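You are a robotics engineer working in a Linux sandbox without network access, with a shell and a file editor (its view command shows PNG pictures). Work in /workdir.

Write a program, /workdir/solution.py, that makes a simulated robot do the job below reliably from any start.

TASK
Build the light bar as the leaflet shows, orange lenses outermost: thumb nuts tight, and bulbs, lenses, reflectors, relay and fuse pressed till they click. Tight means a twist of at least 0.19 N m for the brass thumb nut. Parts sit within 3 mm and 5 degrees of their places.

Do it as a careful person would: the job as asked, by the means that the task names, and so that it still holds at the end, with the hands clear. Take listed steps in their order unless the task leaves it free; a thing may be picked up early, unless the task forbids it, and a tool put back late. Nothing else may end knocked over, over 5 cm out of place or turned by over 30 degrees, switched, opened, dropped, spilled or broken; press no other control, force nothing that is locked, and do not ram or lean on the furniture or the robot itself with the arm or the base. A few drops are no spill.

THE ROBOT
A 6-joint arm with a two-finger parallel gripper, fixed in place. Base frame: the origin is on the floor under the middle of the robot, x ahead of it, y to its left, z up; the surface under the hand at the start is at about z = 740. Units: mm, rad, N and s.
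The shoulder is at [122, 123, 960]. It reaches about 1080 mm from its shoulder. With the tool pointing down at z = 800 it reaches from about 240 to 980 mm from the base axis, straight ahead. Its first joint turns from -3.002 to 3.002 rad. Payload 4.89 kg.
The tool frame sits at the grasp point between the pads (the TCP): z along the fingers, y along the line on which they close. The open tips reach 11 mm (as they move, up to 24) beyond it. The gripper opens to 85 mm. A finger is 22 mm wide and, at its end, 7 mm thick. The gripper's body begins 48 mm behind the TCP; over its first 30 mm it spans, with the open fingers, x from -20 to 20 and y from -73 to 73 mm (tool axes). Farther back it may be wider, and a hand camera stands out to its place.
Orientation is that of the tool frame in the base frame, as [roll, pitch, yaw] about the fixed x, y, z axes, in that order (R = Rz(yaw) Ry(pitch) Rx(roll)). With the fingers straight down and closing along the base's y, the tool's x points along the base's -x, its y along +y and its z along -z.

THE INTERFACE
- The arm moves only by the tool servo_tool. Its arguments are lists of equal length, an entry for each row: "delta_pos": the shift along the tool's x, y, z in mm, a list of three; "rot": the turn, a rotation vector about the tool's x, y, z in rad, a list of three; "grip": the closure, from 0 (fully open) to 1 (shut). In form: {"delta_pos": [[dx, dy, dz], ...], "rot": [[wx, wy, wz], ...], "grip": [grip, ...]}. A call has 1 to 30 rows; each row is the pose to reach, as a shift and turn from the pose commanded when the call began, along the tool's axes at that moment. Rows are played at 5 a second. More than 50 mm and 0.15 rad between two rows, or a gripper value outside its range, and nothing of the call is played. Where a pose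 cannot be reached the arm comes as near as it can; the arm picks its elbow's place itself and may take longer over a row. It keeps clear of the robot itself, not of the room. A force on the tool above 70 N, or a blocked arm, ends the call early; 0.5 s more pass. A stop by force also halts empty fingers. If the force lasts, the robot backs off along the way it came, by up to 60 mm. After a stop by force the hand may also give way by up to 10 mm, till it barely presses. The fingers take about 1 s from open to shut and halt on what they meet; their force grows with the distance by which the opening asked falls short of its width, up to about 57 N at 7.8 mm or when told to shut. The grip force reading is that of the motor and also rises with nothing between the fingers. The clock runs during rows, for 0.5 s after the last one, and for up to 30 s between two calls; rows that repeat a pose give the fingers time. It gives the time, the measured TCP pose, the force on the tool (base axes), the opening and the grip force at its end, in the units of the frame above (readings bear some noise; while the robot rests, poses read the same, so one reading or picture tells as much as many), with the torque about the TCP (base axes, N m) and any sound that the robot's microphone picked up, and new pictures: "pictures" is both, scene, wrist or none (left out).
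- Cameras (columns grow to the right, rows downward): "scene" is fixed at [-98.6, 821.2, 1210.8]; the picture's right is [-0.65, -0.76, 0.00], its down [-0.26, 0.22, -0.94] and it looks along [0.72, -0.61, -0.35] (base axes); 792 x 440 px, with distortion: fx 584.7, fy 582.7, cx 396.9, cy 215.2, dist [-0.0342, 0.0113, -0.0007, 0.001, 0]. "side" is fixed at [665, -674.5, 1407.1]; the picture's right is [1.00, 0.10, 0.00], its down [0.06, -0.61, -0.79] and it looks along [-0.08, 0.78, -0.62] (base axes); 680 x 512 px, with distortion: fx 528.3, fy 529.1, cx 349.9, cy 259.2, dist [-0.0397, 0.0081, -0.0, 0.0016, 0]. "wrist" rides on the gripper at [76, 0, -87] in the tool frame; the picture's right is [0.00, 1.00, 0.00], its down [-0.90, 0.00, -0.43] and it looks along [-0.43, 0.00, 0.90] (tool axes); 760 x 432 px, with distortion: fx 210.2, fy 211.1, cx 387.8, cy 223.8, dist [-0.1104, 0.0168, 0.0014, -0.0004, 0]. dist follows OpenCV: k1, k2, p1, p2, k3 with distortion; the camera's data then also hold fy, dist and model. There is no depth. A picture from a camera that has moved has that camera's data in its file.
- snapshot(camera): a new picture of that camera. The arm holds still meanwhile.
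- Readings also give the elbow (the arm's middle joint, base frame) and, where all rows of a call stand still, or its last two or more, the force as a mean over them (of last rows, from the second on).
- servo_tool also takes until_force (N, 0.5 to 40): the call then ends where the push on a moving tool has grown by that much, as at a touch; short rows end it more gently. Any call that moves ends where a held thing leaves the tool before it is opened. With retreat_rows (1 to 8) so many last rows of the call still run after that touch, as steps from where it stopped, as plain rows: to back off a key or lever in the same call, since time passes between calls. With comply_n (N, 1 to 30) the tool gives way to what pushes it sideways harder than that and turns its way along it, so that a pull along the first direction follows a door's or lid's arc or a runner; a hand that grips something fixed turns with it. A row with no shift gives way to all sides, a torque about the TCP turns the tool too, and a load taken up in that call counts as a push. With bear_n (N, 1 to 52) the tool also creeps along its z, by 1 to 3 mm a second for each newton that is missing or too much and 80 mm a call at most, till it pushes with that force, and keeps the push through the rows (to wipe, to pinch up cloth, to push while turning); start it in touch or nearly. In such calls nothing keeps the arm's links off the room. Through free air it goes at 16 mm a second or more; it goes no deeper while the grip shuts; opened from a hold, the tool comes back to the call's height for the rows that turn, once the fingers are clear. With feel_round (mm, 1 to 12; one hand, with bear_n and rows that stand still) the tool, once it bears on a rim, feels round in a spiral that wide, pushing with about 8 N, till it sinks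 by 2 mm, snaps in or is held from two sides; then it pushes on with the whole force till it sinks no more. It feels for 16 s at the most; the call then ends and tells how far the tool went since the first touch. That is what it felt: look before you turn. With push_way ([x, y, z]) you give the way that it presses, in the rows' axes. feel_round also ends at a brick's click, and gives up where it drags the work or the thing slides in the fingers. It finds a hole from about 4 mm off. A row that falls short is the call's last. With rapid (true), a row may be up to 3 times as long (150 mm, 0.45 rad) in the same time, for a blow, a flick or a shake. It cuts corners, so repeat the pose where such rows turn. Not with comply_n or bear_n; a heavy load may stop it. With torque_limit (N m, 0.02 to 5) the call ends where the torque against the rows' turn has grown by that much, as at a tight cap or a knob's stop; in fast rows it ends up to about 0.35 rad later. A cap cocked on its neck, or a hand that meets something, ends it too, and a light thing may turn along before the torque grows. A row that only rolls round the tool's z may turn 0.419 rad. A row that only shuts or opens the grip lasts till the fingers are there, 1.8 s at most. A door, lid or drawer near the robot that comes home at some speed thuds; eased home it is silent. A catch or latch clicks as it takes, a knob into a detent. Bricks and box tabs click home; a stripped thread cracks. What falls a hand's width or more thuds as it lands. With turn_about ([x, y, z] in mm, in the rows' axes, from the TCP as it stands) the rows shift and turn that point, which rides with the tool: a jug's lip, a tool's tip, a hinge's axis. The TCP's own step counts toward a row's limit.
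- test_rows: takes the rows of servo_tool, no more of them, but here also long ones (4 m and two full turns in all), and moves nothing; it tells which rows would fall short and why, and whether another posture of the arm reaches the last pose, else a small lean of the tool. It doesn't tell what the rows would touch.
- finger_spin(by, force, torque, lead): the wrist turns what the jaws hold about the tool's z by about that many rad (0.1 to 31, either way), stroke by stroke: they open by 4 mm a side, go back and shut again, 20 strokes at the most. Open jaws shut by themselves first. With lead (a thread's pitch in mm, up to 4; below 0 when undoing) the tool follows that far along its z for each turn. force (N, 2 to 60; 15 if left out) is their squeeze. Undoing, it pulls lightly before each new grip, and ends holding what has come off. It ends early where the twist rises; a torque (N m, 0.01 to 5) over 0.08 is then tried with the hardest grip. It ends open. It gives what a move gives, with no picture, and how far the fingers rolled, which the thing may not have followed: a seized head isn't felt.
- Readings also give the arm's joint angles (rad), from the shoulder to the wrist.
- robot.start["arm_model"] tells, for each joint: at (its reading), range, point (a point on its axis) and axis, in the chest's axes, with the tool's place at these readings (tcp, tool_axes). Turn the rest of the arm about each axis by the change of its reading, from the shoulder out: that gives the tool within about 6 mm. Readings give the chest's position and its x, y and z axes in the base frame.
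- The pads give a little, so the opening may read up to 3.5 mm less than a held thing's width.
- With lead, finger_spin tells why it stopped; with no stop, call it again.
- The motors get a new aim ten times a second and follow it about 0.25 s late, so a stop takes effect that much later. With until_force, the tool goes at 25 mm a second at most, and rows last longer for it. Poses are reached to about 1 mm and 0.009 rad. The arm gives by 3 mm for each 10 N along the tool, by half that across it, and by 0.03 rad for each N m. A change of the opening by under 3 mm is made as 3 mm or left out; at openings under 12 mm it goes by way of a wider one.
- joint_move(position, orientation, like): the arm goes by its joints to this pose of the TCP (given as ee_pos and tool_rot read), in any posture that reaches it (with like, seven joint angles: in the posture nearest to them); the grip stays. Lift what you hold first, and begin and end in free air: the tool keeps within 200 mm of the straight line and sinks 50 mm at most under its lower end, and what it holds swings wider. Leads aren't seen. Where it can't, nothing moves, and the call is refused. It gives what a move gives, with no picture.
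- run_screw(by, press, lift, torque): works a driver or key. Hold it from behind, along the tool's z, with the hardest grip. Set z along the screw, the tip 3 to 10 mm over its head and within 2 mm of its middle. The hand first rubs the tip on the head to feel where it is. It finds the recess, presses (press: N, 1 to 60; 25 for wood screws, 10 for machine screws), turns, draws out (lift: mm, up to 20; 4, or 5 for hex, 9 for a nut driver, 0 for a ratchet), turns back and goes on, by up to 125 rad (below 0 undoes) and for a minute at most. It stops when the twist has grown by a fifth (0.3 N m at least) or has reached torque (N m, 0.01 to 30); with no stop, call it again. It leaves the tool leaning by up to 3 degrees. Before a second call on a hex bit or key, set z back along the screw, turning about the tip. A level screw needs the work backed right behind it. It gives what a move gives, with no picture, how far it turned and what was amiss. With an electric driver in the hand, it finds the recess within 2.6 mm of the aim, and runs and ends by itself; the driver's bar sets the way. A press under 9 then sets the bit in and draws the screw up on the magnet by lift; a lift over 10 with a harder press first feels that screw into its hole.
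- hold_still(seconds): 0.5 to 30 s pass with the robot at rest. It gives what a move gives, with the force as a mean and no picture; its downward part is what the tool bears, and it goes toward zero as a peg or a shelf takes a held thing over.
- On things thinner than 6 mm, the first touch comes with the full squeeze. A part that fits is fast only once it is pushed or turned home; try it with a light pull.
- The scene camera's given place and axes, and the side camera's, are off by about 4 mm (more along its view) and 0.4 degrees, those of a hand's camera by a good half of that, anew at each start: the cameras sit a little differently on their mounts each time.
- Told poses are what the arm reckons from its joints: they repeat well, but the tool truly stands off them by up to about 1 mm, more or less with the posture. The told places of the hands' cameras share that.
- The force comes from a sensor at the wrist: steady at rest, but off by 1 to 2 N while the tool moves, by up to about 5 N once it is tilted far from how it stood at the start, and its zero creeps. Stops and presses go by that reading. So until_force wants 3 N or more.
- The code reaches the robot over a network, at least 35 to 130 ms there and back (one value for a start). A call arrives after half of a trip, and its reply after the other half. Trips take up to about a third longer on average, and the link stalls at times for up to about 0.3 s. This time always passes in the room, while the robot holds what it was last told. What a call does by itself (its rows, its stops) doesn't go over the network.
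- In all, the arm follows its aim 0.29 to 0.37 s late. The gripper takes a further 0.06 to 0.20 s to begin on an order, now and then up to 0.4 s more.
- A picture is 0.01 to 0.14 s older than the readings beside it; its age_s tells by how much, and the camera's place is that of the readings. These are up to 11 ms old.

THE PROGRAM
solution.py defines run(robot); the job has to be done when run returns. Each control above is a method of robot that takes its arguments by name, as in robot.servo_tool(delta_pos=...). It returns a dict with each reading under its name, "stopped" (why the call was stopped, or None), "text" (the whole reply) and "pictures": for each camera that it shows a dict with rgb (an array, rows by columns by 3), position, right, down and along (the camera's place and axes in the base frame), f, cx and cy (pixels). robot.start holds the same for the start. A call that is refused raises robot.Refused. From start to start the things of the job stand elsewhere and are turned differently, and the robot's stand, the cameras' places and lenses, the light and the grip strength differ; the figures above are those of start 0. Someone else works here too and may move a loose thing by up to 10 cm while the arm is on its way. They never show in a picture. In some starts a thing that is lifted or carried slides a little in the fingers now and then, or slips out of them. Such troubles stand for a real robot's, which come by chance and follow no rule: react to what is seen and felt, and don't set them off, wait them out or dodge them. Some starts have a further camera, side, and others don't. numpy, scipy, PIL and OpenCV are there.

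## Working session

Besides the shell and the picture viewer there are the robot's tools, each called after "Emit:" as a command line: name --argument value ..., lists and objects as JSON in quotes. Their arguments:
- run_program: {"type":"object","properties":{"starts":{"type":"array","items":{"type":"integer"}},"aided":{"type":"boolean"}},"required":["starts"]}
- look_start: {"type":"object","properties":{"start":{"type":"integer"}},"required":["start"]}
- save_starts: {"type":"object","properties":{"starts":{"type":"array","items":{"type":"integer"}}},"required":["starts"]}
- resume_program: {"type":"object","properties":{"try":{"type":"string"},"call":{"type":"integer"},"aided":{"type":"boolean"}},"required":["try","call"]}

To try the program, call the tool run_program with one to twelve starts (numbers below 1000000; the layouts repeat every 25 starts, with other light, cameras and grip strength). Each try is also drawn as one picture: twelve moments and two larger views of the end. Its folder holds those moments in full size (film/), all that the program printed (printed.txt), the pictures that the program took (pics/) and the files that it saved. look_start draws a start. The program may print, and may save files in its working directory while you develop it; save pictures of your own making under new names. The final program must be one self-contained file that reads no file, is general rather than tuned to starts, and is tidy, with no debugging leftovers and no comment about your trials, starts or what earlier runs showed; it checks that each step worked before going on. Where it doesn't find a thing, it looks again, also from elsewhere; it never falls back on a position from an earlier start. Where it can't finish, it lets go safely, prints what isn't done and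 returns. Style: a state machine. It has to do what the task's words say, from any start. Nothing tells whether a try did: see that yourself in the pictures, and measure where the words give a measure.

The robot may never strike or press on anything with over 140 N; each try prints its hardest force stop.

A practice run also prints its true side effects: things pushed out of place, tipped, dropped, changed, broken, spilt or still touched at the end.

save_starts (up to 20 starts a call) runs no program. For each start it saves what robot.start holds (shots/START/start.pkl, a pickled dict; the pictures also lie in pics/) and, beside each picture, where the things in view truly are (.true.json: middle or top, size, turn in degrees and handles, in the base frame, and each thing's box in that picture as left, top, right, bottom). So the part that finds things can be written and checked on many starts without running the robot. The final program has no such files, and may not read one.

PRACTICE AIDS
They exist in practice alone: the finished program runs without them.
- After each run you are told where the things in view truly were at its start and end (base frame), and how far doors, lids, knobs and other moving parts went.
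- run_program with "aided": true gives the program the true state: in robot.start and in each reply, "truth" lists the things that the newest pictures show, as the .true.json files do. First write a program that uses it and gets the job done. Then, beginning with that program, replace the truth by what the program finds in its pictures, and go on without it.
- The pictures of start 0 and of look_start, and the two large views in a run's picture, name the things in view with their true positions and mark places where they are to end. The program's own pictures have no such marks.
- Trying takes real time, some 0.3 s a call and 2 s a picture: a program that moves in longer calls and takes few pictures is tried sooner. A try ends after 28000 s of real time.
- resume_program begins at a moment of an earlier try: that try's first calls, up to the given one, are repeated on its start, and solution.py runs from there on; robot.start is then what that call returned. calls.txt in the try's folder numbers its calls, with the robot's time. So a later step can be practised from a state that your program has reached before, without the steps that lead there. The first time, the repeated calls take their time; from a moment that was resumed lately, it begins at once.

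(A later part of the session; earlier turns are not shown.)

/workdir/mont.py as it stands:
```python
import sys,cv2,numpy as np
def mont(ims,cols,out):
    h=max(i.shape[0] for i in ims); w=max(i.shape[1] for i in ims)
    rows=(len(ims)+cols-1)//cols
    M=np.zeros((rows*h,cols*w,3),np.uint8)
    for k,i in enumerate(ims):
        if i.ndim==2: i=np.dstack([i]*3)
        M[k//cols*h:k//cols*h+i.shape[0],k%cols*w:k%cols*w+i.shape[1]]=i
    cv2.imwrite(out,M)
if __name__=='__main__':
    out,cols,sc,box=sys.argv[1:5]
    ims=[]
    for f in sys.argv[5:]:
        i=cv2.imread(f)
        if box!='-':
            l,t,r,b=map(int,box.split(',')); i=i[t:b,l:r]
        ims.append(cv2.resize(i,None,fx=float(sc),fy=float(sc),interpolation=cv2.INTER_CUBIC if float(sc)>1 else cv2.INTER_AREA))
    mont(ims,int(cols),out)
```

View /workdir/runs/046_start184/film.png

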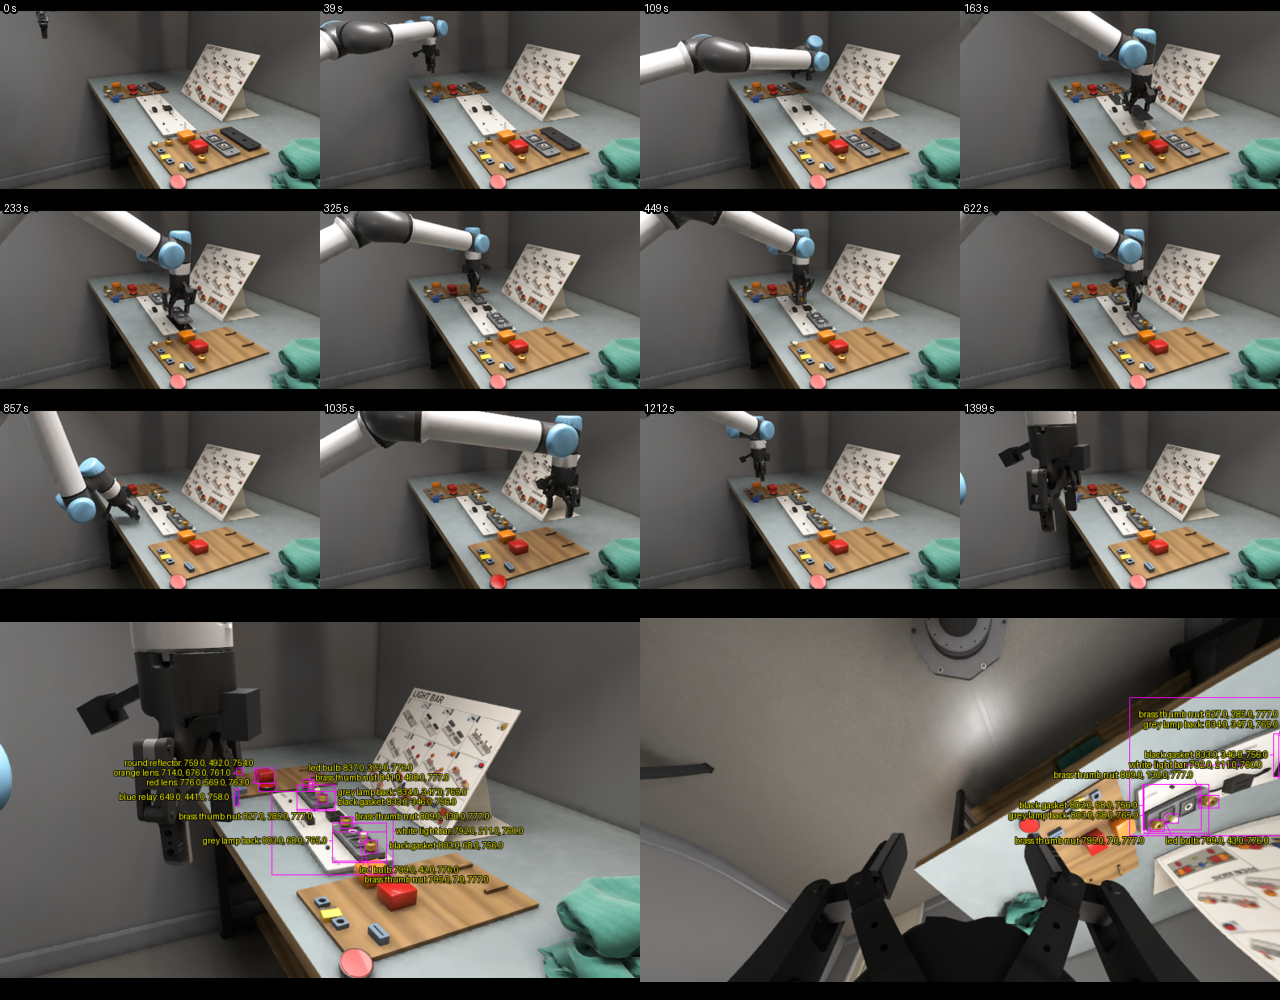

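```bash
cd /workdir && cmp solution.py v/sol_046.py && echo same && wc solution.py && ls runs | tail -15 && cat runs/046_start184/printed.txt | tail -30
```

```text
same
  2263  14075 114854 solution.py
044_start9
045_start151
046_start174
046_start175
046_start176
046_start177
046_start178
046_start179
046_start180
046_start181
046_start182
046_start183
046_start184
046_start185
900_fake
right inner thumb nut: the part has slid too far in the fingers
left outer bulb: stopped in row 5: the held thing left the tool
right inner bulb: no grip reaches the part
Not done: right inner bulb, left red lens, right red lens, left orange lens, right orange lens, left reflector, right reflector, relay, fuse
```

```bash
cd /workdir && cat src/80_build.py
```

```text
# ---------------------------------------------------------------- the state machine

class State(Enum):
    OVERVIEW = auto()
    CALIBRATE = auto()
    SURVEY = auto()
    CHOOSE = auto()
    INSPECT = auto()
    PICK = auto()
    SET_DOWN = auto()
    ALIGN = auto()
    INSERT = auto()
    PRESS = auto()
    PUSH = auto()
    RUN_DOWN = auto()
    TIGHTEN = auto()
    CHECK = auto()
    RECOVER = auto()
    FIND_BAR = auto()
    RESEAT = auto()
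    UNCLIP = auto()
    FINISH = auto()
    END = auto()


class Builder:
    """Each state is a method that does its step, checks it and returns the next state."""

    ATTEMPTS = 14  # for each part; also the most setbacks in a row
    STROKE = 2.8  # how far the wrist rolls to either side to turn a nut
    TWIST, LEAST_TWIST = 0.3, 0.24  # N m
    PLUNGE = 110  # N mm: the most that a push times the way left to go may come to

    def __init__(self, robot):
        self.bench, self.jobs = Bench(), leaflet_jobs()
        self.planner = Planner(Kinematics(robot.start), self.bench)
        self.arm = Arm(robot, self.planner)
        self.job = self.part = self.move = self.seat = None
        self.in_hand = None  # the held part's pose in the tool frame
        self.fast = self.bar_in_doubt = False
        self.surveys = self.setbacks = 0
        self.high_views = []
        self.rechecked, self.doubts = [], []  # parts handled since a pop was heard, and pops never cleared up

    def run(self, state=State.OVERVIEW):
        while state is not State.END:
            try:
                state = getattr(self, state.name.lower())()
            except (Setback, self.arm.robot.Refused) as trouble:
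                print(f"{self.job}: {trouble}" if self.job else trouble)
                self.setbacks += 1
                hopeful = self.setbacks < self.ATTEMPTS
                state = State.END if state is State.FINISH else State.RECOVER if hopeful else State.FINISH
        left = [str(job) for job in self.jobs if not job.done] + self.doubts
        print("Not done: " + ", ".join(left) if left else "The light bar is built.")

    # ---- looking round

    def pictures(self, poses):
        """The views from those of the poses that the arm can get to."""
        self.arm.rise()
        views = [self.arm.travel(pose, Arm.FULL_OPENING, look=True)
                 for pose in poses if pose is not None and self.arm.route(pose)]
        if not views:
            raise Setback("the arm can't get to where it would look")
        return views

    def overview(self):
        """Finds the bar, the boards and the leaflet from high up."""
        bench, origin = self.bench, self.planner.kinematics.origin
        bench.bar, bench.boards = None, []

        def high_pose(azimuth):
            return shift(origin) @ turn(Z, azimuth * DEG) @ shift(620 + 30 * (self.setbacks % 3), 0, 160) @ DOWN

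        def find(model, stance, level, centre, half):
            thing = locate(model, shift(Z * TABLE_Z) @ stance, TABLE_Z + level, views,
                           centre + np.outer((-half, half), X + Y), bench.things())
            return thing if thing and thing.likeness > 0.3 else None

        views = []
        for azimuth in (15, 60, -30, 105, -75):
            views += self.pictures([high_pose(azimuth)])
            bar = find(BAR, np.eye(4), BAR_TOP - 1, self.arm.pose[:3, 3], 400)
            if bar and bar.likeness > 0.6:
                break
        else:
            raise Setback("the bar isn't to be seen")
        views += self.pictures(high_pose(heading(bar.middle - origin) / DEG + change) for change in (30, 0, -30))
        bench.bar = find(BAR, np.eye(4), BAR_TOP - 1, bar.middle, 40) or bar
        calibrate(self.arm.mount, bench.bar, views)
        balance(self.arm.mount, bench.bar, views)
        for _ in BOARDS:
            bench.boards += filter(None, [find(BOARDS[0], np.eye(4), BOARD_TOP, bar.middle, 450)])
        behind = bar.middle + 250 * self.planner.outward(bar.middle)
        bench.leaflet = find(LEAFLET, LEAFLET_STANCE, 0, behind, 220)
        if len(bench.boards) < 2 or not bench.leaflet:
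            raise Setback("the boards or the leaflet aren't to be seen")
        bench.find_cloth(views)
        self.high_views = views
        return State.CALIBRATE

    def calibrate(self):
        """Looks at the bar from all sides to learn its exact place and that of the camera on the hand."""
        bar, poses = self.bench.bar, []
        way = self.planner.outward(bar.middle)
        for yaw, height, lean in ((-2.3, 100, 0 * X), (-1.4, 90, X), (-0.5, 170, 0 * X), (0, 70, -Y), (0, 70, 0 * X),
                                  (1.0, 90, -X), (2.0, 120, 0 * X)):
            choices = (self.planner.raised(shift(bar.middle - back * way + height * Z) @ turn(Z, heading(way))
                                           @ turn(lean, 0.45) @ turn(Z, yaw) @ DOWN) for back in (25, 60, 100))
            poses.append(next((pose for pose in choices if self.planner.effort(pose) < np.inf), None))
        views = self.pictures(poses)
        calibrate(self.arm.mount, bar, views)
        balance(self.arm.mount, bar, views)
        if min(likeness(Thing(BAR, bar.pose), [view], (), SLIDING, (2,)) for view in views) < FAIR:
            self.arm.mount.pose = Mount.STATED
            raise Setback("the hand camera couldn't be calibrated")
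        return State.SURVEY

    def survey(self):
        """Looks the bench over for loose parts; after the first time farther out, and from other places."""
        bench = self.bench
        middle = np.mean([board.middle for board in bench.boards], axis=0)
        way = unit(np.cross(bench.boards[0].middle - bench.boards[1].middle, Z))
        way *= np.sign(way @ self.planner.outward(middle))
        if self.surveys:
            change = 30 * (-1) ** self.surveys
            lanes = {along + change: np.array([-270, -150, -30, 90]) - change for along in range(600, -601, -120)}
        else:
            lanes = {along: (80, -40, -160) if abs(along) > 300 else (-20, -160)
                     for along in (480, 350, 220, 75, -75, -220, -350, -480)}
        eyes = [middle + ahead * way + along * np.cross(Z, way) + 190 * Z
                for k, (along, lane) in enumerate(lanes.items(), 1) for ahead in lane[::(-1) ** k]]
        views = self.pictures(self.planner.viewpoint(eye, way, 0) for eye in eyes)
        self.surveys += 1
        bench.review(views, middle, np.inf)
        for model in PLATES:
            bench.find_plates(model, sum(job.kind.model is model and not job.done for job in self.jobs), views)
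        bench.find_cloth(self.high_views + views)
        bench.refit_boards(views)
        return State.CHOOSE

    def find_bar(self):
        """Finds the bar anew, with what is fitted to it."""
        bench = self.bench
        views = self.pictures(self.planner.close_ups(bench.bar.middle, 210))
        known = Thing(BAR, bench.bar.pose)
        known.likeness = likeness(known, views, (), SLIDING)
        found = locate(BAR, shift(Z * bench.level), bench.level + BAR_TOP - 1, views,
                       known.middle + np.outer((-130, 130), X + Y), ())
        bar = found if found and found.likeness > known.likeness else known
        bar.pose = bar.pose @ turn(Z, np.pi * (bar.pose[:3, 0] @ known.pose[:3, 0] < 0))
        fitted = [Thing(thing.model, bar.pose @ inverse(bench.bar.pose) @ thing.pose) for thing in bench.fitted]
        if likeness(bar, views, fitted, SLIDING, (8, 6, 4, 3, 2)) < 0.4:
            raise Setback("the bar isn't to be seen")
        bench.move_bar(bar.pose)
        self.bar_in_doubt = False
        return State.CHOOSE

    # ---- fetching a part

    def choose(self):
        self.job = job = next((job for job in self.jobs if not job.done), None)
        if self.bar_in_doubt:
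            return State.FIND_BAR
        if self.arm.clicks < 0:
            return State.RESEAT
        self.rechecked.clear()
        if not job or job.attempts >= self.ATTEMPTS:
            return State.FINISH
        job.attempts += 1
        parts = [thing for thing in self.bench.loose if thing.model is job.kind.model]
        if not parts:
            job.attempts += 2
            return State.SURVEY
        if self.part not in parts:
            self.part = min(parts, key=lambda part: norm(part.middle - self.bench.seat(job)[:3, 3]))
        return State.INSPECT

    def inspect(self):
        """Takes a close look at the part and what lies round it, and plans the next move."""
        part, centre = self.part, self.part.middle
        swivel = (0.5, 0, -0.5)[self.job.attempts % 3]
        views = self.pictures(self.planner.close_ups(centre, 90 + 0.7 * part.model.radius, swivel))
        self.bench.review(views, centre, 40)
        if part not in self.bench.loose and part.model in PLATES:
            self.bench.find_plate_near(part.model, centre, views)
        if part not in self.bench.loose or part.model is not self.job.kind.model or norm(part.middle - centre) > 25:
            return State.CHOOSE
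        self.part, self.move = self.planner.next_move(part, self.job)
        if not self.move and self.bench.felt:
            self.bench.felt.clear()
            self.part, self.move = self.planner.next_move(part, self.job)
        if not self.move:
            self.bench.loose.remove(part)
            raise Setback("no grip reaches the part")
        return State.PICK

    def pick(self):
        arm, part, move = self.arm, self.part, self.move
        tool = shift(-move.drag) @ move.pose @ move.grip
        view = arm.travel(self.planner.raised(drawn_back(tool)), move.opening, look=True)
        seen = Thing(part.model, part.pose)
        if likeness(seen, [view], self.bench.neighbours(part), leeway(1, 1, 0.1, 1e-3, 1e-3, 1e-3), (3, 2)) < 0.3:
            raise Setback("the part is no longer where it was seen")
        offset = shift(seen.middle - part.middle)
        if arm.feel(offset @ drawn_back(tool), offset @ tool):
            if arm.pose[2, 3] > tool[2, 3] + 2.5:
                self.bench.felt.append(apply(arm.pose, hand_corners(arm.opening)[:8]))
                raise Setback("the fingers met something on their way down")
            arm.play([shift(Z) @ arm.aim])
        if norm(move.drag) > 2:
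            arm.open_to(move.width + 6)
            arm.feel(shift(move.drag) @ arm.aim, force=8)
        in_hand = inverse(arm.pose) @ offset @ move.pose
        arm.open_to(0)
        if not -4 < arm.opening - move.width < 2 + 25 * abs(move.skew):
            arm.open_to(move.opening)
            raise Setback("the fingers missed the part")
        self.bench.felt.clear()
        self.in_hand = shift(Y * (inverse(move.grip) - in_hand)[1, 3]) @ in_hand
        if not move.final:
            return State.UNCLIP if part in self.bench.fitted else State.SET_DOWN
        self.seat = shift(-self.job.kind.drop * Z) @ move.target
        if self.job.kind.is_started(part.pose, self.seat):
            self.seat[:2, 3] = seen.pose[:2, 3]
            return State.INSERT
        return State.ALIGN

    def holds_part(self):
        return self.arm.opening > max(self.move.width - 6, 2)

    def carry(self, target):
        """Brings the held part over the target and returns the view from there. Where the arm can, it keeps the
        part low, so that it wouldn't bounce or roll far if it slipped."""
        arm, start, tool = self.arm, self.arm.aim, target @ self.move.grip
        load = apply(self.in_hand, self.part.model.cloud[::3])
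        rows = self.planner.low_path(start, tool, self.part, load, arm.opening)
        held_back = arm.feel(rows[0] if rows else shift(14 * Z) @ start, force=40) or arm.push < -8
        if not self.holds_part():
            raise Setback("the part has slipped out")
        if held_back:
            arm.play(arm.line(start, step=3))
            self.let_go()
            self.bar_in_doubt = True
            raise Setback("the part is stuck")
        if rows:
            return arm.glide(*rows[1:], step=22, look=True)
        return arm.travel(self.planner.raised(tool, load), 0, load, look=True)

    def see_held(self, view):
        if not self.holds_part():
            raise Setback("the part has slipped out")
        held = find_in_hand(self.part.model, self.in_hand, self.move.skew, view)
        self.in_hand = inverse(view.tool) @ held.pose
        return held

    def let_go(self):
        self.arm.ease()
        self.part.pose, self.in_hand = self.arm.pose @ self.in_hand, None
        self.arm.open_to(self.move.width + Planner.RELEASE)

    def set_down(self):
        arm, move = self.arm, self.move
        self.see_held(self.carry(move.target))
        tool = move.target @ inverse(self.in_hand)
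        if self.planner.effort(tool) == np.inf:
            tool = move.target @ move.grip
        if not arm.feel(shift(3 * Z) @ tool):
            arm.feel(shift(-1.5 * Z) @ tool, force=3, step=1)
        elif arm.pose[2, 3] > tool[2, 3] + 8 and move.target is not move.pose:
            raise Setback("something lies where the part was to be put down")
        self.let_go()
        arm.glide(drawn_back(arm.aim), step=10)
        return State.CHOOSE

    # ---- fitting it

    def see_seat(self, view, held):
        """Finds the seat in the view; this also makes up for where the arm errs in this posture."""
        bench, host = self.bench, self.job.host
        bar = Thing(BAR, bench.bar.pose)
        if likeness(bar, [view], [held, *bench.fitted], leeway(2, 2, 0.02, 1e-5, 1e-5, 0.005), (5, 4, 3, 2)) < 0.35:
            self.bar_in_doubt = True
            raise Setback("the bar is no longer where it was seen")
        bench.move_bar(shift(Z * (bench.level - bar.pose[2, 3])) @ bar.pose)
        if host:
            others = [held, *[thing for thing in bench.fitted if thing is not host.part]]
            likeness(host.part, [view], others, leeway(1, 1, 0.01, 1e-5, 1e-5, 0.005), (3, 2))
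        seat = bench.seat(self.job)
        self.seat = min(twins(held.model, seat, True), key=lambda twin: angle_between(twin[:3, 0], held.pose[:3, 0]))
        if held.model in ROUND:
            self.seat[:3, :3] = (swing(held.pose[:3, 2], Z) @ held.pose)[:3, :3]

    def over_seat(self, height):
        return shift(height * Z) @ self.seat @ inverse(self.in_hand)

    def height(self):
        return (self.arm.pose @ self.in_hand)[2, 3] - self.seat[2, 3]

    def align(self):
        """Lines the part up just over its seat, by pictures that show both."""
        arm, kind = self.arm, self.job.kind
        taken = apply(self.in_hand, kind.model.middle)

        def line_up(view):
            held = self.see_held(view)
            self.see_seat(view, held)
            slide = norm(apply(self.in_hand, kind.model.middle) - taken)
            unsure = kind.model in ROUND and slide > 1.2 + 0.3 * self.job.attempts
            barred = slide > 2 and not self.planner.admits(self.over_seat(kind.drop + 2), self.move.width, self.part)
            if unsure or barred:
                raise Setback("the part has slid too far in the fingers")

        line_up(self.carry(shift(Z * (kind.entry + 5)) @ self.seat))
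        if arm.feel(self.over_seat(kind.entry + 5), look=True):
            raise Setback("the part met something above its seat")
        line_up(arm.view())
        arm.glide(self.over_seat(kind.entry + 2.5))
        arm.clicks = min(arm.clicks, 0)
        return State.INSERT

    def has_clicked(self):
        if self.arm.clicks < 0:
            raise Setback("a fitted part has popped out")
        return self.arm.clicks > 0

    def insert(self):
        """Lowers the part into what guides it. If it lands on the rim, the hand feels round for the way in,
        then tries places nearby, most of them ahead and behind, which is the way that the camera judges worst."""
        arm, kind = self.arm, self.job.kind
        self.fast, self.bar_in_doubt, arm.snaps = False, True, 0
        must_sink = kind.sinks and self.height() > kind.entry

        def goes_in():
            arm.feel(shift(Z * (kind.drop - 1 - self.height())) @ arm.aim, force=4, step=2)
            for force in (3, 10, 25):
                before = arm.pose[2, 3]
                if kind.clicks and not self.has_clicked():
                    arm.press(force, 1.2)
            blocked = must_sink and arm.pose[2, 3] > before - 1.5
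            return self.has_clicked() or (self.height() < kind.caught and not blocked)

        def feels_in():
            arm.ease()
            if not self.has_clicked():
                arm.bear(8, [arm.aim] * 5, feel_round=3)
            return goes_in()

        def lift_to(ahead, aside):
            arm.ease()
            offset = ahead * unit(np.cross(Z, arm.aim[:3, 1])) + aside * arm.aim[:3, 1]
            arm.glide(shift(3 * Z) @ arm.aim, shift(offset) @ self.over_seat(kind.entry + 2.5))

        def goes_in_at(ahead, aside):
            lift_to(ahead, aside)
            return goes_in()

        nearby = [(-1.2, 0), (1.2, 0), (0, -1), (0, 1), (-2.4, 0), (2.4, 0)]
        if not (goes_in() or feels_in() or kind.shallow or any(itertools.starmap(goes_in_at, nearby))):
            lift_to(0, 0)
            raise Setback("the part doesn't go onto its seat")
        if kind.model is NUT:
            return State.RUN_DOWN
        return State.PUSH if kind.slides and not self.job.pushes else State.PRESS

    def press(self):
        """Presses harder, till the part clicks or, if it is a plate, lies flat."""
        kind = self.job.kind
        if kind.clicks:
            for force in (40, 52):
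                if not self.has_clicked():
                    self.arm.press(force, 1.4)
            if not self.has_clicked() and self.height() > kind.caught:
                raise Setback("the part doesn't go into its seat")
            return State.PUSH
        if self.height() >= kind.drop + 1.5:
            self.arm.press(8, 1.4)
        self.fast = self.height() < kind.drop + 1.5
        return State.CHECK

    def push(self):
        """Lets the part go, and pushes on its top unless it is known to be home. A click that came along with
        a pop counts only after that push; which part has popped is found out later."""
        arm, home = self.arm, self.arm.clicks > 0
        self.let_go()
        if not home and arm.clicks <= 0:
            self.job.pushes += 1
            self.push_on(Thing(self.part.model, self.seat))
        self.fast = home or arm.snaps > 0
        return State.CHECK

    def push_on(self, part):
        """Pushes a part down till it clicks, with shut fingers, which can't slide along it as a grip can.
        The farther it has to go, the gentler the push, since the hand would land hard when it gives way."""
        arm, clicks, tool = self.arm, self.arm.clicks, upright(self.arm.aim)
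        tool[:3, 3] = (*part.middle[:2], part.cloud[:, 2].max() + finger_tip(0))
        arm.travel(self.planner.raised(tool), 0)
        arm.open_to(0)
        if not arm.feel(shift(6 * Z) @ tool):
            arm.feel(shift(-3 * Z) @ tool, step=1)
        for force in (12, 30, 52, 52):
            gap = arm.pose[2, 3] - tool[2, 3]
            if arm.clicks <= clicks and gap > -4:
                arm.press(min(force, self.PLUNGE / max(gap, 1)), 1.6)
        arm.ease()

    def regrip_nut(self, roll, opening):
        """Lets the nut go, turns back to the given roll, squarely over the stud, and takes it again."""
        arm = self.arm
        nut = arm.pose @ self.in_hand
        arm.open_to(self.move.width + 10)
        tool = upright(arm.aim)
        tool[:3, 3] = self.seat[:3, 3] + Z * (max(self.height(), 0) + NUT_HOLD + finger_tip(self.move.width))
        if norm(step_between(arm.aim, tool) / Arm.SLACK) > 1:
            arm.glide(tool)
        arm.play(arm.rolls(roll))
        arm.open_to(opening)
        self.in_hand = inverse(arm.pose) @ nut

    def run_down(self):
        """Spins the nut down its thread with a light grip, which can't overtighten it."""
        arm, light = self.arm, self.move.width - 4.5
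        if norm(self.in_hand[:2, 3]) < 1 and self.in_hand[2, 2] < -0.999:
            arm.bear(3, arm.rolls(self.STROKE), torque_limit=0.12)
        for _ in range(9):
            self.regrip_nut(-self.STROKE, light)
            arm.bear(2, arm.rolls(self.STROKE), torque_limit=0.12)
            if "torque" in str(arm.stopped) and self.height() < 2.5:
                break
        return State.TIGHTEN if self.height() < 2.5 else State.CHECK

    def tighten(self):
        """Turns the nut slowly up to the twist, then measures what it takes to turn it any further."""
        arm = self.arm
        for _ in range(6):
            self.regrip_nut(min(arm.posture[5], 0), 0)
            arm.play(arm.rolls(self.STROKE, 0.03), torque_limit=self.TWIST)
            if arm.stopped:
                arm.play([arm.aim @ turn(Z, 0.03), arm.aim @ turn(Z, 0.045)])
                self.fast = arm.twist > self.LEAST_TWIST
            if self.fast:
                break
        return State.CHECK

    def check(self):
        """Lets the part go, and sees whether it sits in its place."""
        arm, bench, job, part = self.arm, self.bench, self.job, self.part
        if self.in_hand is not None:
            self.let_go()
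        view = arm.glide(self.planner.raised(shift(35 * Z) @ arm.aim), step=20, look=True)
        if not self.fast:
            part.pose = shift(Z * max(part.pose[2, 3] - self.seat[2, 3], 0)) @ self.seat
            raise Setback("the part isn't fast yet")
        offset, part.pose = (part.pose - self.seat)[:3, 3] * [1, 1, 0], bench.seat(job)
        self.bar_in_doubt = not bench.shows_in_place(part, [view])
        if self.bar_in_doubt:
            views = self.pictures(self.planner.close_ups(part.middle, 100 + 0.7 * part.model.radius))
            # What has clicked or is tight may have taken the bar along to where it was let go.
            places = [part] if part.model in PLATES else [part, Thing(part.model, shift(offset) @ part.pose)]
            if not any(bench.shows_in_place(place, views) for place in places):
                raise Setback("the part isn't in its place")
        bench.loose.remove(part)
        bench.fitted.append(part)
        arm.clicks = min(arm.clicks - job.kind.clicks, 0)
        job.part, self.setbacks = part, 0
        return State.CHOOSE

    # ---- when a step fails

    def recover(self):
        """Frees the hand: a held part goes back to where it lay, and a lost one is sought below where it was lost."""
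        arm, move, job = self.arm, self.move, self.job
        if not self.surveys:
            return State.OVERVIEW
        arm.ease()
        if self.in_hand is None:
            return State.CHOOSE
        if not self.holds_part():
            self.let_go()
            self.bench.drop(self.part)
        elif move.final and arm.clicks >= 0 and job.kind.is_started(arm.pose @ self.in_hand, self.bench.seat(job)):
            self.let_go()
        elif move.target is not move.pose:
            move.target, move.final = move.pose, False
            return State.SET_DOWN
        else:
            self.put_down_here()
        return State.CHOOSE

    def reseat(self):
        """After a pop, takes the nearest fitted part that hasn't been tried. If it has left its place it is to be
        fitted anew; if not, a push shows whether it is the one. Bulbs under a lens come last, with the lens off."""
        arm, bench = self.arm, self.bench
        suspects = [part for part in bench.fitted if KINDS[part.model].clicks
                    and part not in self.rechecked and self.rechecked.count(bench.cover(part)) < 2]
        if not suspects:
            self.doubts.append("a part that popped out and couldn't be pressed back")
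            arm.clicks += 1
            return State.CHOOSE
        suspect = min(suspects, key=lambda part: (bool(bench.cover(part)), norm(part.middle - self.seat[:3, 3])))
        self.part = part = bench.cover(suspect) or suspect
        self.job = next((job for job in self.jobs if job.part is part), None)
        self.rechecked.append(part)
        if part is not suspect:
            self.move = self.planner.aside(part, self.job)
            return State.PICK if self.move else State.CHOOSE
        if bench.shows_in_place(part, self.pictures(self.planner.close_ups(part.middle, 110))):
            self.push_on(part)
        else:
            self.count_as_loose()
        return State.CHOOSE

    def unclip(self):
        """Works a fitted lens loose by rocking it under a pull that is too light to lift the bar."""
        arm, seated = self.arm, self.arm.aim
        self.bar_in_doubt = True
        for _ in range(20):
            if arm.pose[2, 3] < seated[2, 3] + 3:
                pulled = shift(Z * np.clip(Arm.GIVE * (arm.push + 10), -1, 1.5)) @ arm.aim
                arm.play([pulled @ turn(X, angle) for angle in (0.02, 0.02, -0.02, -0.02, 0, 0)])
        if arm.push < -4:
            arm.play(arm.line(seated, step=1))
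            self.let_go()
            raise Setback("the lens doesn't come off")
        self.count_as_loose()
        return State.SET_DOWN

    def count_as_loose(self):
        self.bench.fitted.remove(self.part)
        self.bench.loose.append(self.part)
        self.job.part = None
        self.arm.clicks += 1

    def put_down_here(self):
        lowest = apply(self.arm.pose @ self.in_hand, self.part.model.corners)[:, 2].min()
        self.arm.feel(shift(Z * (self.bench.level - lowest)) @ self.arm.aim)
        self.let_go()

    def finish(self):
        if self.in_hand is not None:
            self.put_down_here()
        self.arm.rise()
        way = self.planner.outward(self.arm.pose[:3, 3])
        rest = shift(self.planner.kinematics.origin + 480 * way + 30 * Z) @ turn(Z, heading(way)) @ DOWN
        self.arm.travel(rest, Arm.FULL_OPENING)
        return State.END


def run(robot):
    Builder(robot).run()
```

```bash
cd /workdir && cat dev.py | head -120; ls runs/046_start184 runs/046_start184/pics | head -30; sed -n 345,368p runs/046_start184/calls.txt | cut -c1-260
```

```text
from sol import *
import pickle,glob,json,time,sys
from mont import mont
np.set_printoptions(precision=2,suppress=True,linewidth=170)
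def load(s,mount=None):
    f=sorted(glob.glob(f'runs/00[5-7]_start{s}/log.pkl'))[0] if isinstance(s,int) else f'runs/{s}/log.pkl'
    L=pickle.load(open(f,'rb')); m=mount or Mount(); V=[]
    for l in L:
        p=dict(l['pic'])
        if p['rgb'].ndim<3: p['rgb']=cv2.imdecode(p['rgb'],1)
        v=View(p,l['pose'][:3,3] if 'pose' in l else l['p'],l['w'],m); v.tag=l['tag']; v.truth=l.get('truth'); v.told=p['position']; V.append(v)
    return V
def bgr(a): return np.ascontiguousarray(np.clip(a,0,255).astype(np.uint8)[...,::-1])
def table_frame(V):
    g=[np.array(t['centre']) for t in V[0].truth if 'gasket' in t['name']]
    u=unit(g[0]-g[1]); return frame(np.column_stack([np.cross(u,Z),u,Z]),[*((g[0]+g[1])/2)[:2],740])
def mosaic(V,F,xs,ys,z):
    P=apply(F,np.stack(np.broadcast_arrays(xs[:,None],ys[None],z),-1))
    best=np.full(P.shape[:2],1e9); im=np.zeros(P.shape)
    for v in V:
        d=np.where(v.shows(P),norm(P-v.eye),1e10); m=d<best; best[m]=d[m]; im[m]=v.sample(v.project(P))[m]
    return im
def draw(things,v,X,half,size=300,flip=True,dots=True):
    u,w=v.project(np.array(X,float)); h=half*v.focal[0]/norm(np.array(X)-v.eye)
    s=size/(2*h); M=np.array([[s,0,size/2-s*u],[0,s,size/2-s*w]])
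    im=cv2.warpAffine(v.rgb,M,(size,size),flags=cv2.INTER_CUBIC); im=bgr(im*min(2.2,120/im.mean()))
    for t in things:
        tr=Tracing(t,v,[o for o in things if o is not t])
        for p in v.project(apply(t.pose,t.model.points[tr.index])):
            cv2.circle(im,tuple(np.round((M@[*p,1])*16).astype(int)),12,(0,255,0),-1,cv2.LINE_AA,4)
    return np.ascontiguousarray(im[::-1,::-1]) if flip else im
def truepose(t,model):
    return shift(t['centre'])@turn(Z,t['yaw']*DEG)@shift(-model.middle)
def measure(sets,sel,names):
    """sets: (thing,views,others); sel(P,ways)->mask; names: dict name-> fn(P)->displacement field"""
    A=[];b=[];W=[]
    for th,V,O in sets:
        for t in trace(th,V,O):
            t.match(th.pose,3); P=th.model.points[t.index]; m=sel(P,th.model.ways[t.index])
            if m.sum()==0: continue
            g=t.slope[m]@th.pose[:3,:3]
            A.append(np.column_stack([(f(P[m])*g).sum(1) for f in names.values()])); b.append(t.offset[m]); W.append(t.weight[m]*(1+t.offset[m]**2))
    A=np.vstack(A);b=np.concatenate(b);W=np.concatenate(W); x=np.zeros(A.shape[1])
    for sg in (2,1,.5,.4,.4,.4):
        w=W/(1+((A@x-b)/sg)**2); x=np.linalg.solve((A.T*w)@A+np.eye(len(x))*.1,(A.T*w)@b)
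    return ' '.join(f'{k}{v:+.2f}' for k,v in zip(names,x))+f'  n={len(b)} res={np.median(np.abs(A@x-b)):.2f}'
def ring(sets,z,at=(0,0),rad=1e3,rin=0,round_=False):
    c=np.array([*at,0]); sel=lambda P,w:(np.abs(P[:,2]-z)<.01)&(norm(P[:,:2]-at)<rad)&(norm(P[:,:2]-at)>rin)&(np.abs(w[:,2])<.01)
    n={'dx':lambda P:X,'dy':lambda P:Y,'dz':lambda P:Z}
    P=sets[0][0].model.points; P=P[sel(P,sets[0][0].model.ways)]; h=np.abs(P-c).max(0)
    if round_: n['dD']=lambda P:unit((P-c)*[1,1,0])/2
    else: n['dX']=lambda P:(P-c)*X/h[0]/2; n['dY']=lambda P:(P-c)*Y/h[1]/2
    print('ring z',z,at,2*h[:2],measure(sets,sel,n))
def loadc(s):
    V=load(s); m,b=pickle.load(open('mounts_ba.pkl','rb'))[s if isinstance(s,int) else int(s.split('start')[1])]; V[0].mount.pose=m
    return V,Thing(BAR,b)
def rest(model,R,xy,z):
    P=R@shift(-model.middle); return shift(*xy,z-apply(P,model.corners)[:,2].min())@P
def brute(model,views,xy,z,Rs,yaws,others=()):
    out=[]
    for R in Rs:
        for y in yaws:
            th=Thing(model,rest(model,turn(Z,y*DEG)@R,xy,z)); sc=fit(th,views,others,LEVEL,(8,6,4,3,2)); out.append((sc,th))
    out.sort(key=lambda o:-o[0]); th=out[0][1]; sc=fit(th,views,others); print([round(o[0],2) for o in out[:4]],round(sc,2),th.middle,th.pose[:3,2],th.pose[:3,0]); return th
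def shape_fit(build,par,sets,its=(3,3,2,2,2),sig=2.0):
    """sets: [thing,views,others,stiffness]"""
    par=dict(par); p0=np.array(list(par.values()),float); keys=list(par)
    for reach in its:
        M=build(**par); D=[]
        for k in keys:
            for e in (1e-3,-1e-3):
                M2=build(**{**par,k:par[k]+e})
                if M2.points.shape==M.points.shape and np.abs(M2.points-M.points).max()<.01: D.append((M2.points-M.points)/e); break
            else: D.append(0*M.points)
        D=np.array(D); H=np.eye(len(keys))/sig**2; g=-H@(np.array(list(par.values()))-p0); sc=[]
        for th,V,O,K in sets:
            th.model=M; sc.append(fit(th,V,O,K,(reach,2)))
            T=[t.match(th.pose,reach) for t in trace(th,V,O)]
            if not T: continue
            A=np.vstack([np.hstack([np.einsum('nk,pnk->np',t.slope@th.pose[:3,:3],D[:,t.index]),t.rows(th.middle)]) for t in T]); b=np.concatenate([t.offset for t in T]); w=np.concatenate([t.weight for t in T])
            n=len(keys); N=(A.T*w)@A; r=(A.T*w)@b; N[n:,n:]+=K; Ni=np.linalg.inv(N[n:,n:])
            H+=N[:n,:n]-N[:n,n:]@Ni@N[n:,:n]; g+=r[:n]-N[:n,n:]@Ni@r[n:]
        d=np.linalg.solve(H,g)
        for k,x in zip(keys,d): par[k]+=x*1.3
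        print(round(np.mean(sc),3),end=' ')
    sd=np.sqrt(np.diag(np.linalg.inv(H)))
    print(' '.join(f'{k}={v:.2f}({s:.2f})' for (k,v),s in zip(par.items(),sd))); M=build(**par)
    for s in sets: s[0].model=M
    return M
NAMES={GASKET:'gasket',BACK:'back',NUT:'nut',BULB:'bulb',RED_LENS:'red lens',ORANGE_LENS:'orange lens',REFLECTOR:'reflector',RELAY:'relay',FUSE:'fuse'}
def judge(found,truth):
    out=[]
    for M,n in ((NUT,4),(BULB,4),(RED_LENS,2),(ORANGE_LENS,2),(REFLECTOR,2),(RELAY,1),(FUSE,1)):
        f=[t for t in found if t.model is M]
        e=[min([norm(t.middle-q['centre']) for t in f]+[99]) for q in truth if NAMES[M] in q['name']]
        out.append(f"{NAMES[M][:4]}{'' if len(f)==n else '!!'+str(len(f))} {min([t.likeness for t in f]+[1]):.2f}"+(f' e{max(e):.1f}' if e and max(e)>2 else ''))
    return ' | '.join(out)
INV={v:k for k,v in NAMES.items()}
def world(s):
    w=pickle.load(open(f'v/world{s}.pkl','rb')); b=Bench(); b.bar=Thing(BAR,shift(w['bar'][:3,3])@turn(Z,heading(w['bar'][:3,0]))); b.boards=[Thing(BOARDS[i],shift(0,0,b.level-740)@p) for i,p in w['boards']]; b.leaflet=Thing(LEAFLET,w['leaflet'])
    b.loose=[Thing(INV[n],p) for n,p in w['parts']]
    return b,Planner(Kinematics(pickle.load(open(f'shots/{s}/start.pkl','rb'))),b)
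def lean(p): return int(round(angle_between(p[:3,2],-Z)/DEG*(1 if p[2,0]>-.02 else -1)))
class Run:
    """views of a run by call number; state saved at CHOOSE"""
    def __init__(s,name):
        import io
        s.dir=sorted(glob.glob(f'runs/{name}*'))[0]; s.r=pickle.load(open(s.dir+'/rec.pkl','rb')); s.calls=s.r['calls']
        F=sorted(glob.glob(s.dir+'/pics/*_wrist.png'),key=lambda f:int(f.split('/')[-1].split('_')[0]))
        K=[i+1 for i,c in enumerate(s.calls) if 'wrist' in c[2]['pictures']]; s.files=dict(zip(K,F[-len(K):])); s.mount=s.state(max(s.r['saves']))[2] if s.r['saves'] else Mount()
    def state(s,call):
        import io,sol
        M=[BAR,*BOARDS,LEAFLET,*KINDS,*KINDS.values()]
        class U(pickle.Unpickler):
            def persistent_load(s,p): return M[p[1]] if p[0]=='m' else getattr(sol,p[1])
        return U(io.BytesIO(s.r['saves'][max(k for k in s.r['saves'] if k<=call)])).load()
    def __getitem__(s,k):
        q=s.calls[k-1][2]; p=dict(q['pictures']['wrist'],rgb=cv2.imread(s.files[k])[...,::-1]); return View(p,np.array(q['ee_pos']),q['grip_width'],s.mount)
    def crops(s,ks,X,half,things=(),size=300,cols=4,out='v/o.png'): mont([draw(list(things),s[k],X,half,size) for k in ks],cols,out)
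    def whole(s,ks,cols=2,sc=1,out='v/o.png'): mont([cv2.resize(cv2.imread(s.files[k]),None,fx=sc,fy=sc,interpolation=cv2.INTER_AREA) for k in ks],cols,out)
runs/046_start184:
calls.txt
film
film.png
pics
printed.txt
solution.py

runs/046_start184/pics:
000_scene.json
000_scene.png
000_side.json
000_side.png
000_wrist.json
000_wrist.png
001_wrist.json
001_wrist.png
002_wrist.json
002_wrist.png
004_wrist.json
004_wrist.png
005_wrist.json
005_wrist.png
007_wrist.json
007_wrist.png
009_wrist.json
009_wrist.png
010_wrist.json
010_wrist.png
012_wrist.json
345 791.0 s servo_tool
346 792.1 s servo_tool
347 798.1 s servo_tool
348 799.7 s servo_tool
349 800.7 s servo_tool
350 802.7 s servo_tool
351 804.6 s servo_tool
352 806.4 s servo_tool
353 808.2 s servo_tool
354 810.2 s servo_tool
355 811.1 s servo_tool
356 811.9 s servo_tool
357 812.7 s servo_tool
358 813.6 s servo_tool
359 814.8 s servo_tool
360 816.0 s servo_tool
361 819.5 s servo_tool
362 820.8 s servo_tool
363 822.0 s servo_tool
364 827.1 s servo_tool
365 830.5 s servo_tool
366 832.0 s servo_tool
367 833.6 s servo_tool
368 838.9 s servo_tool
```

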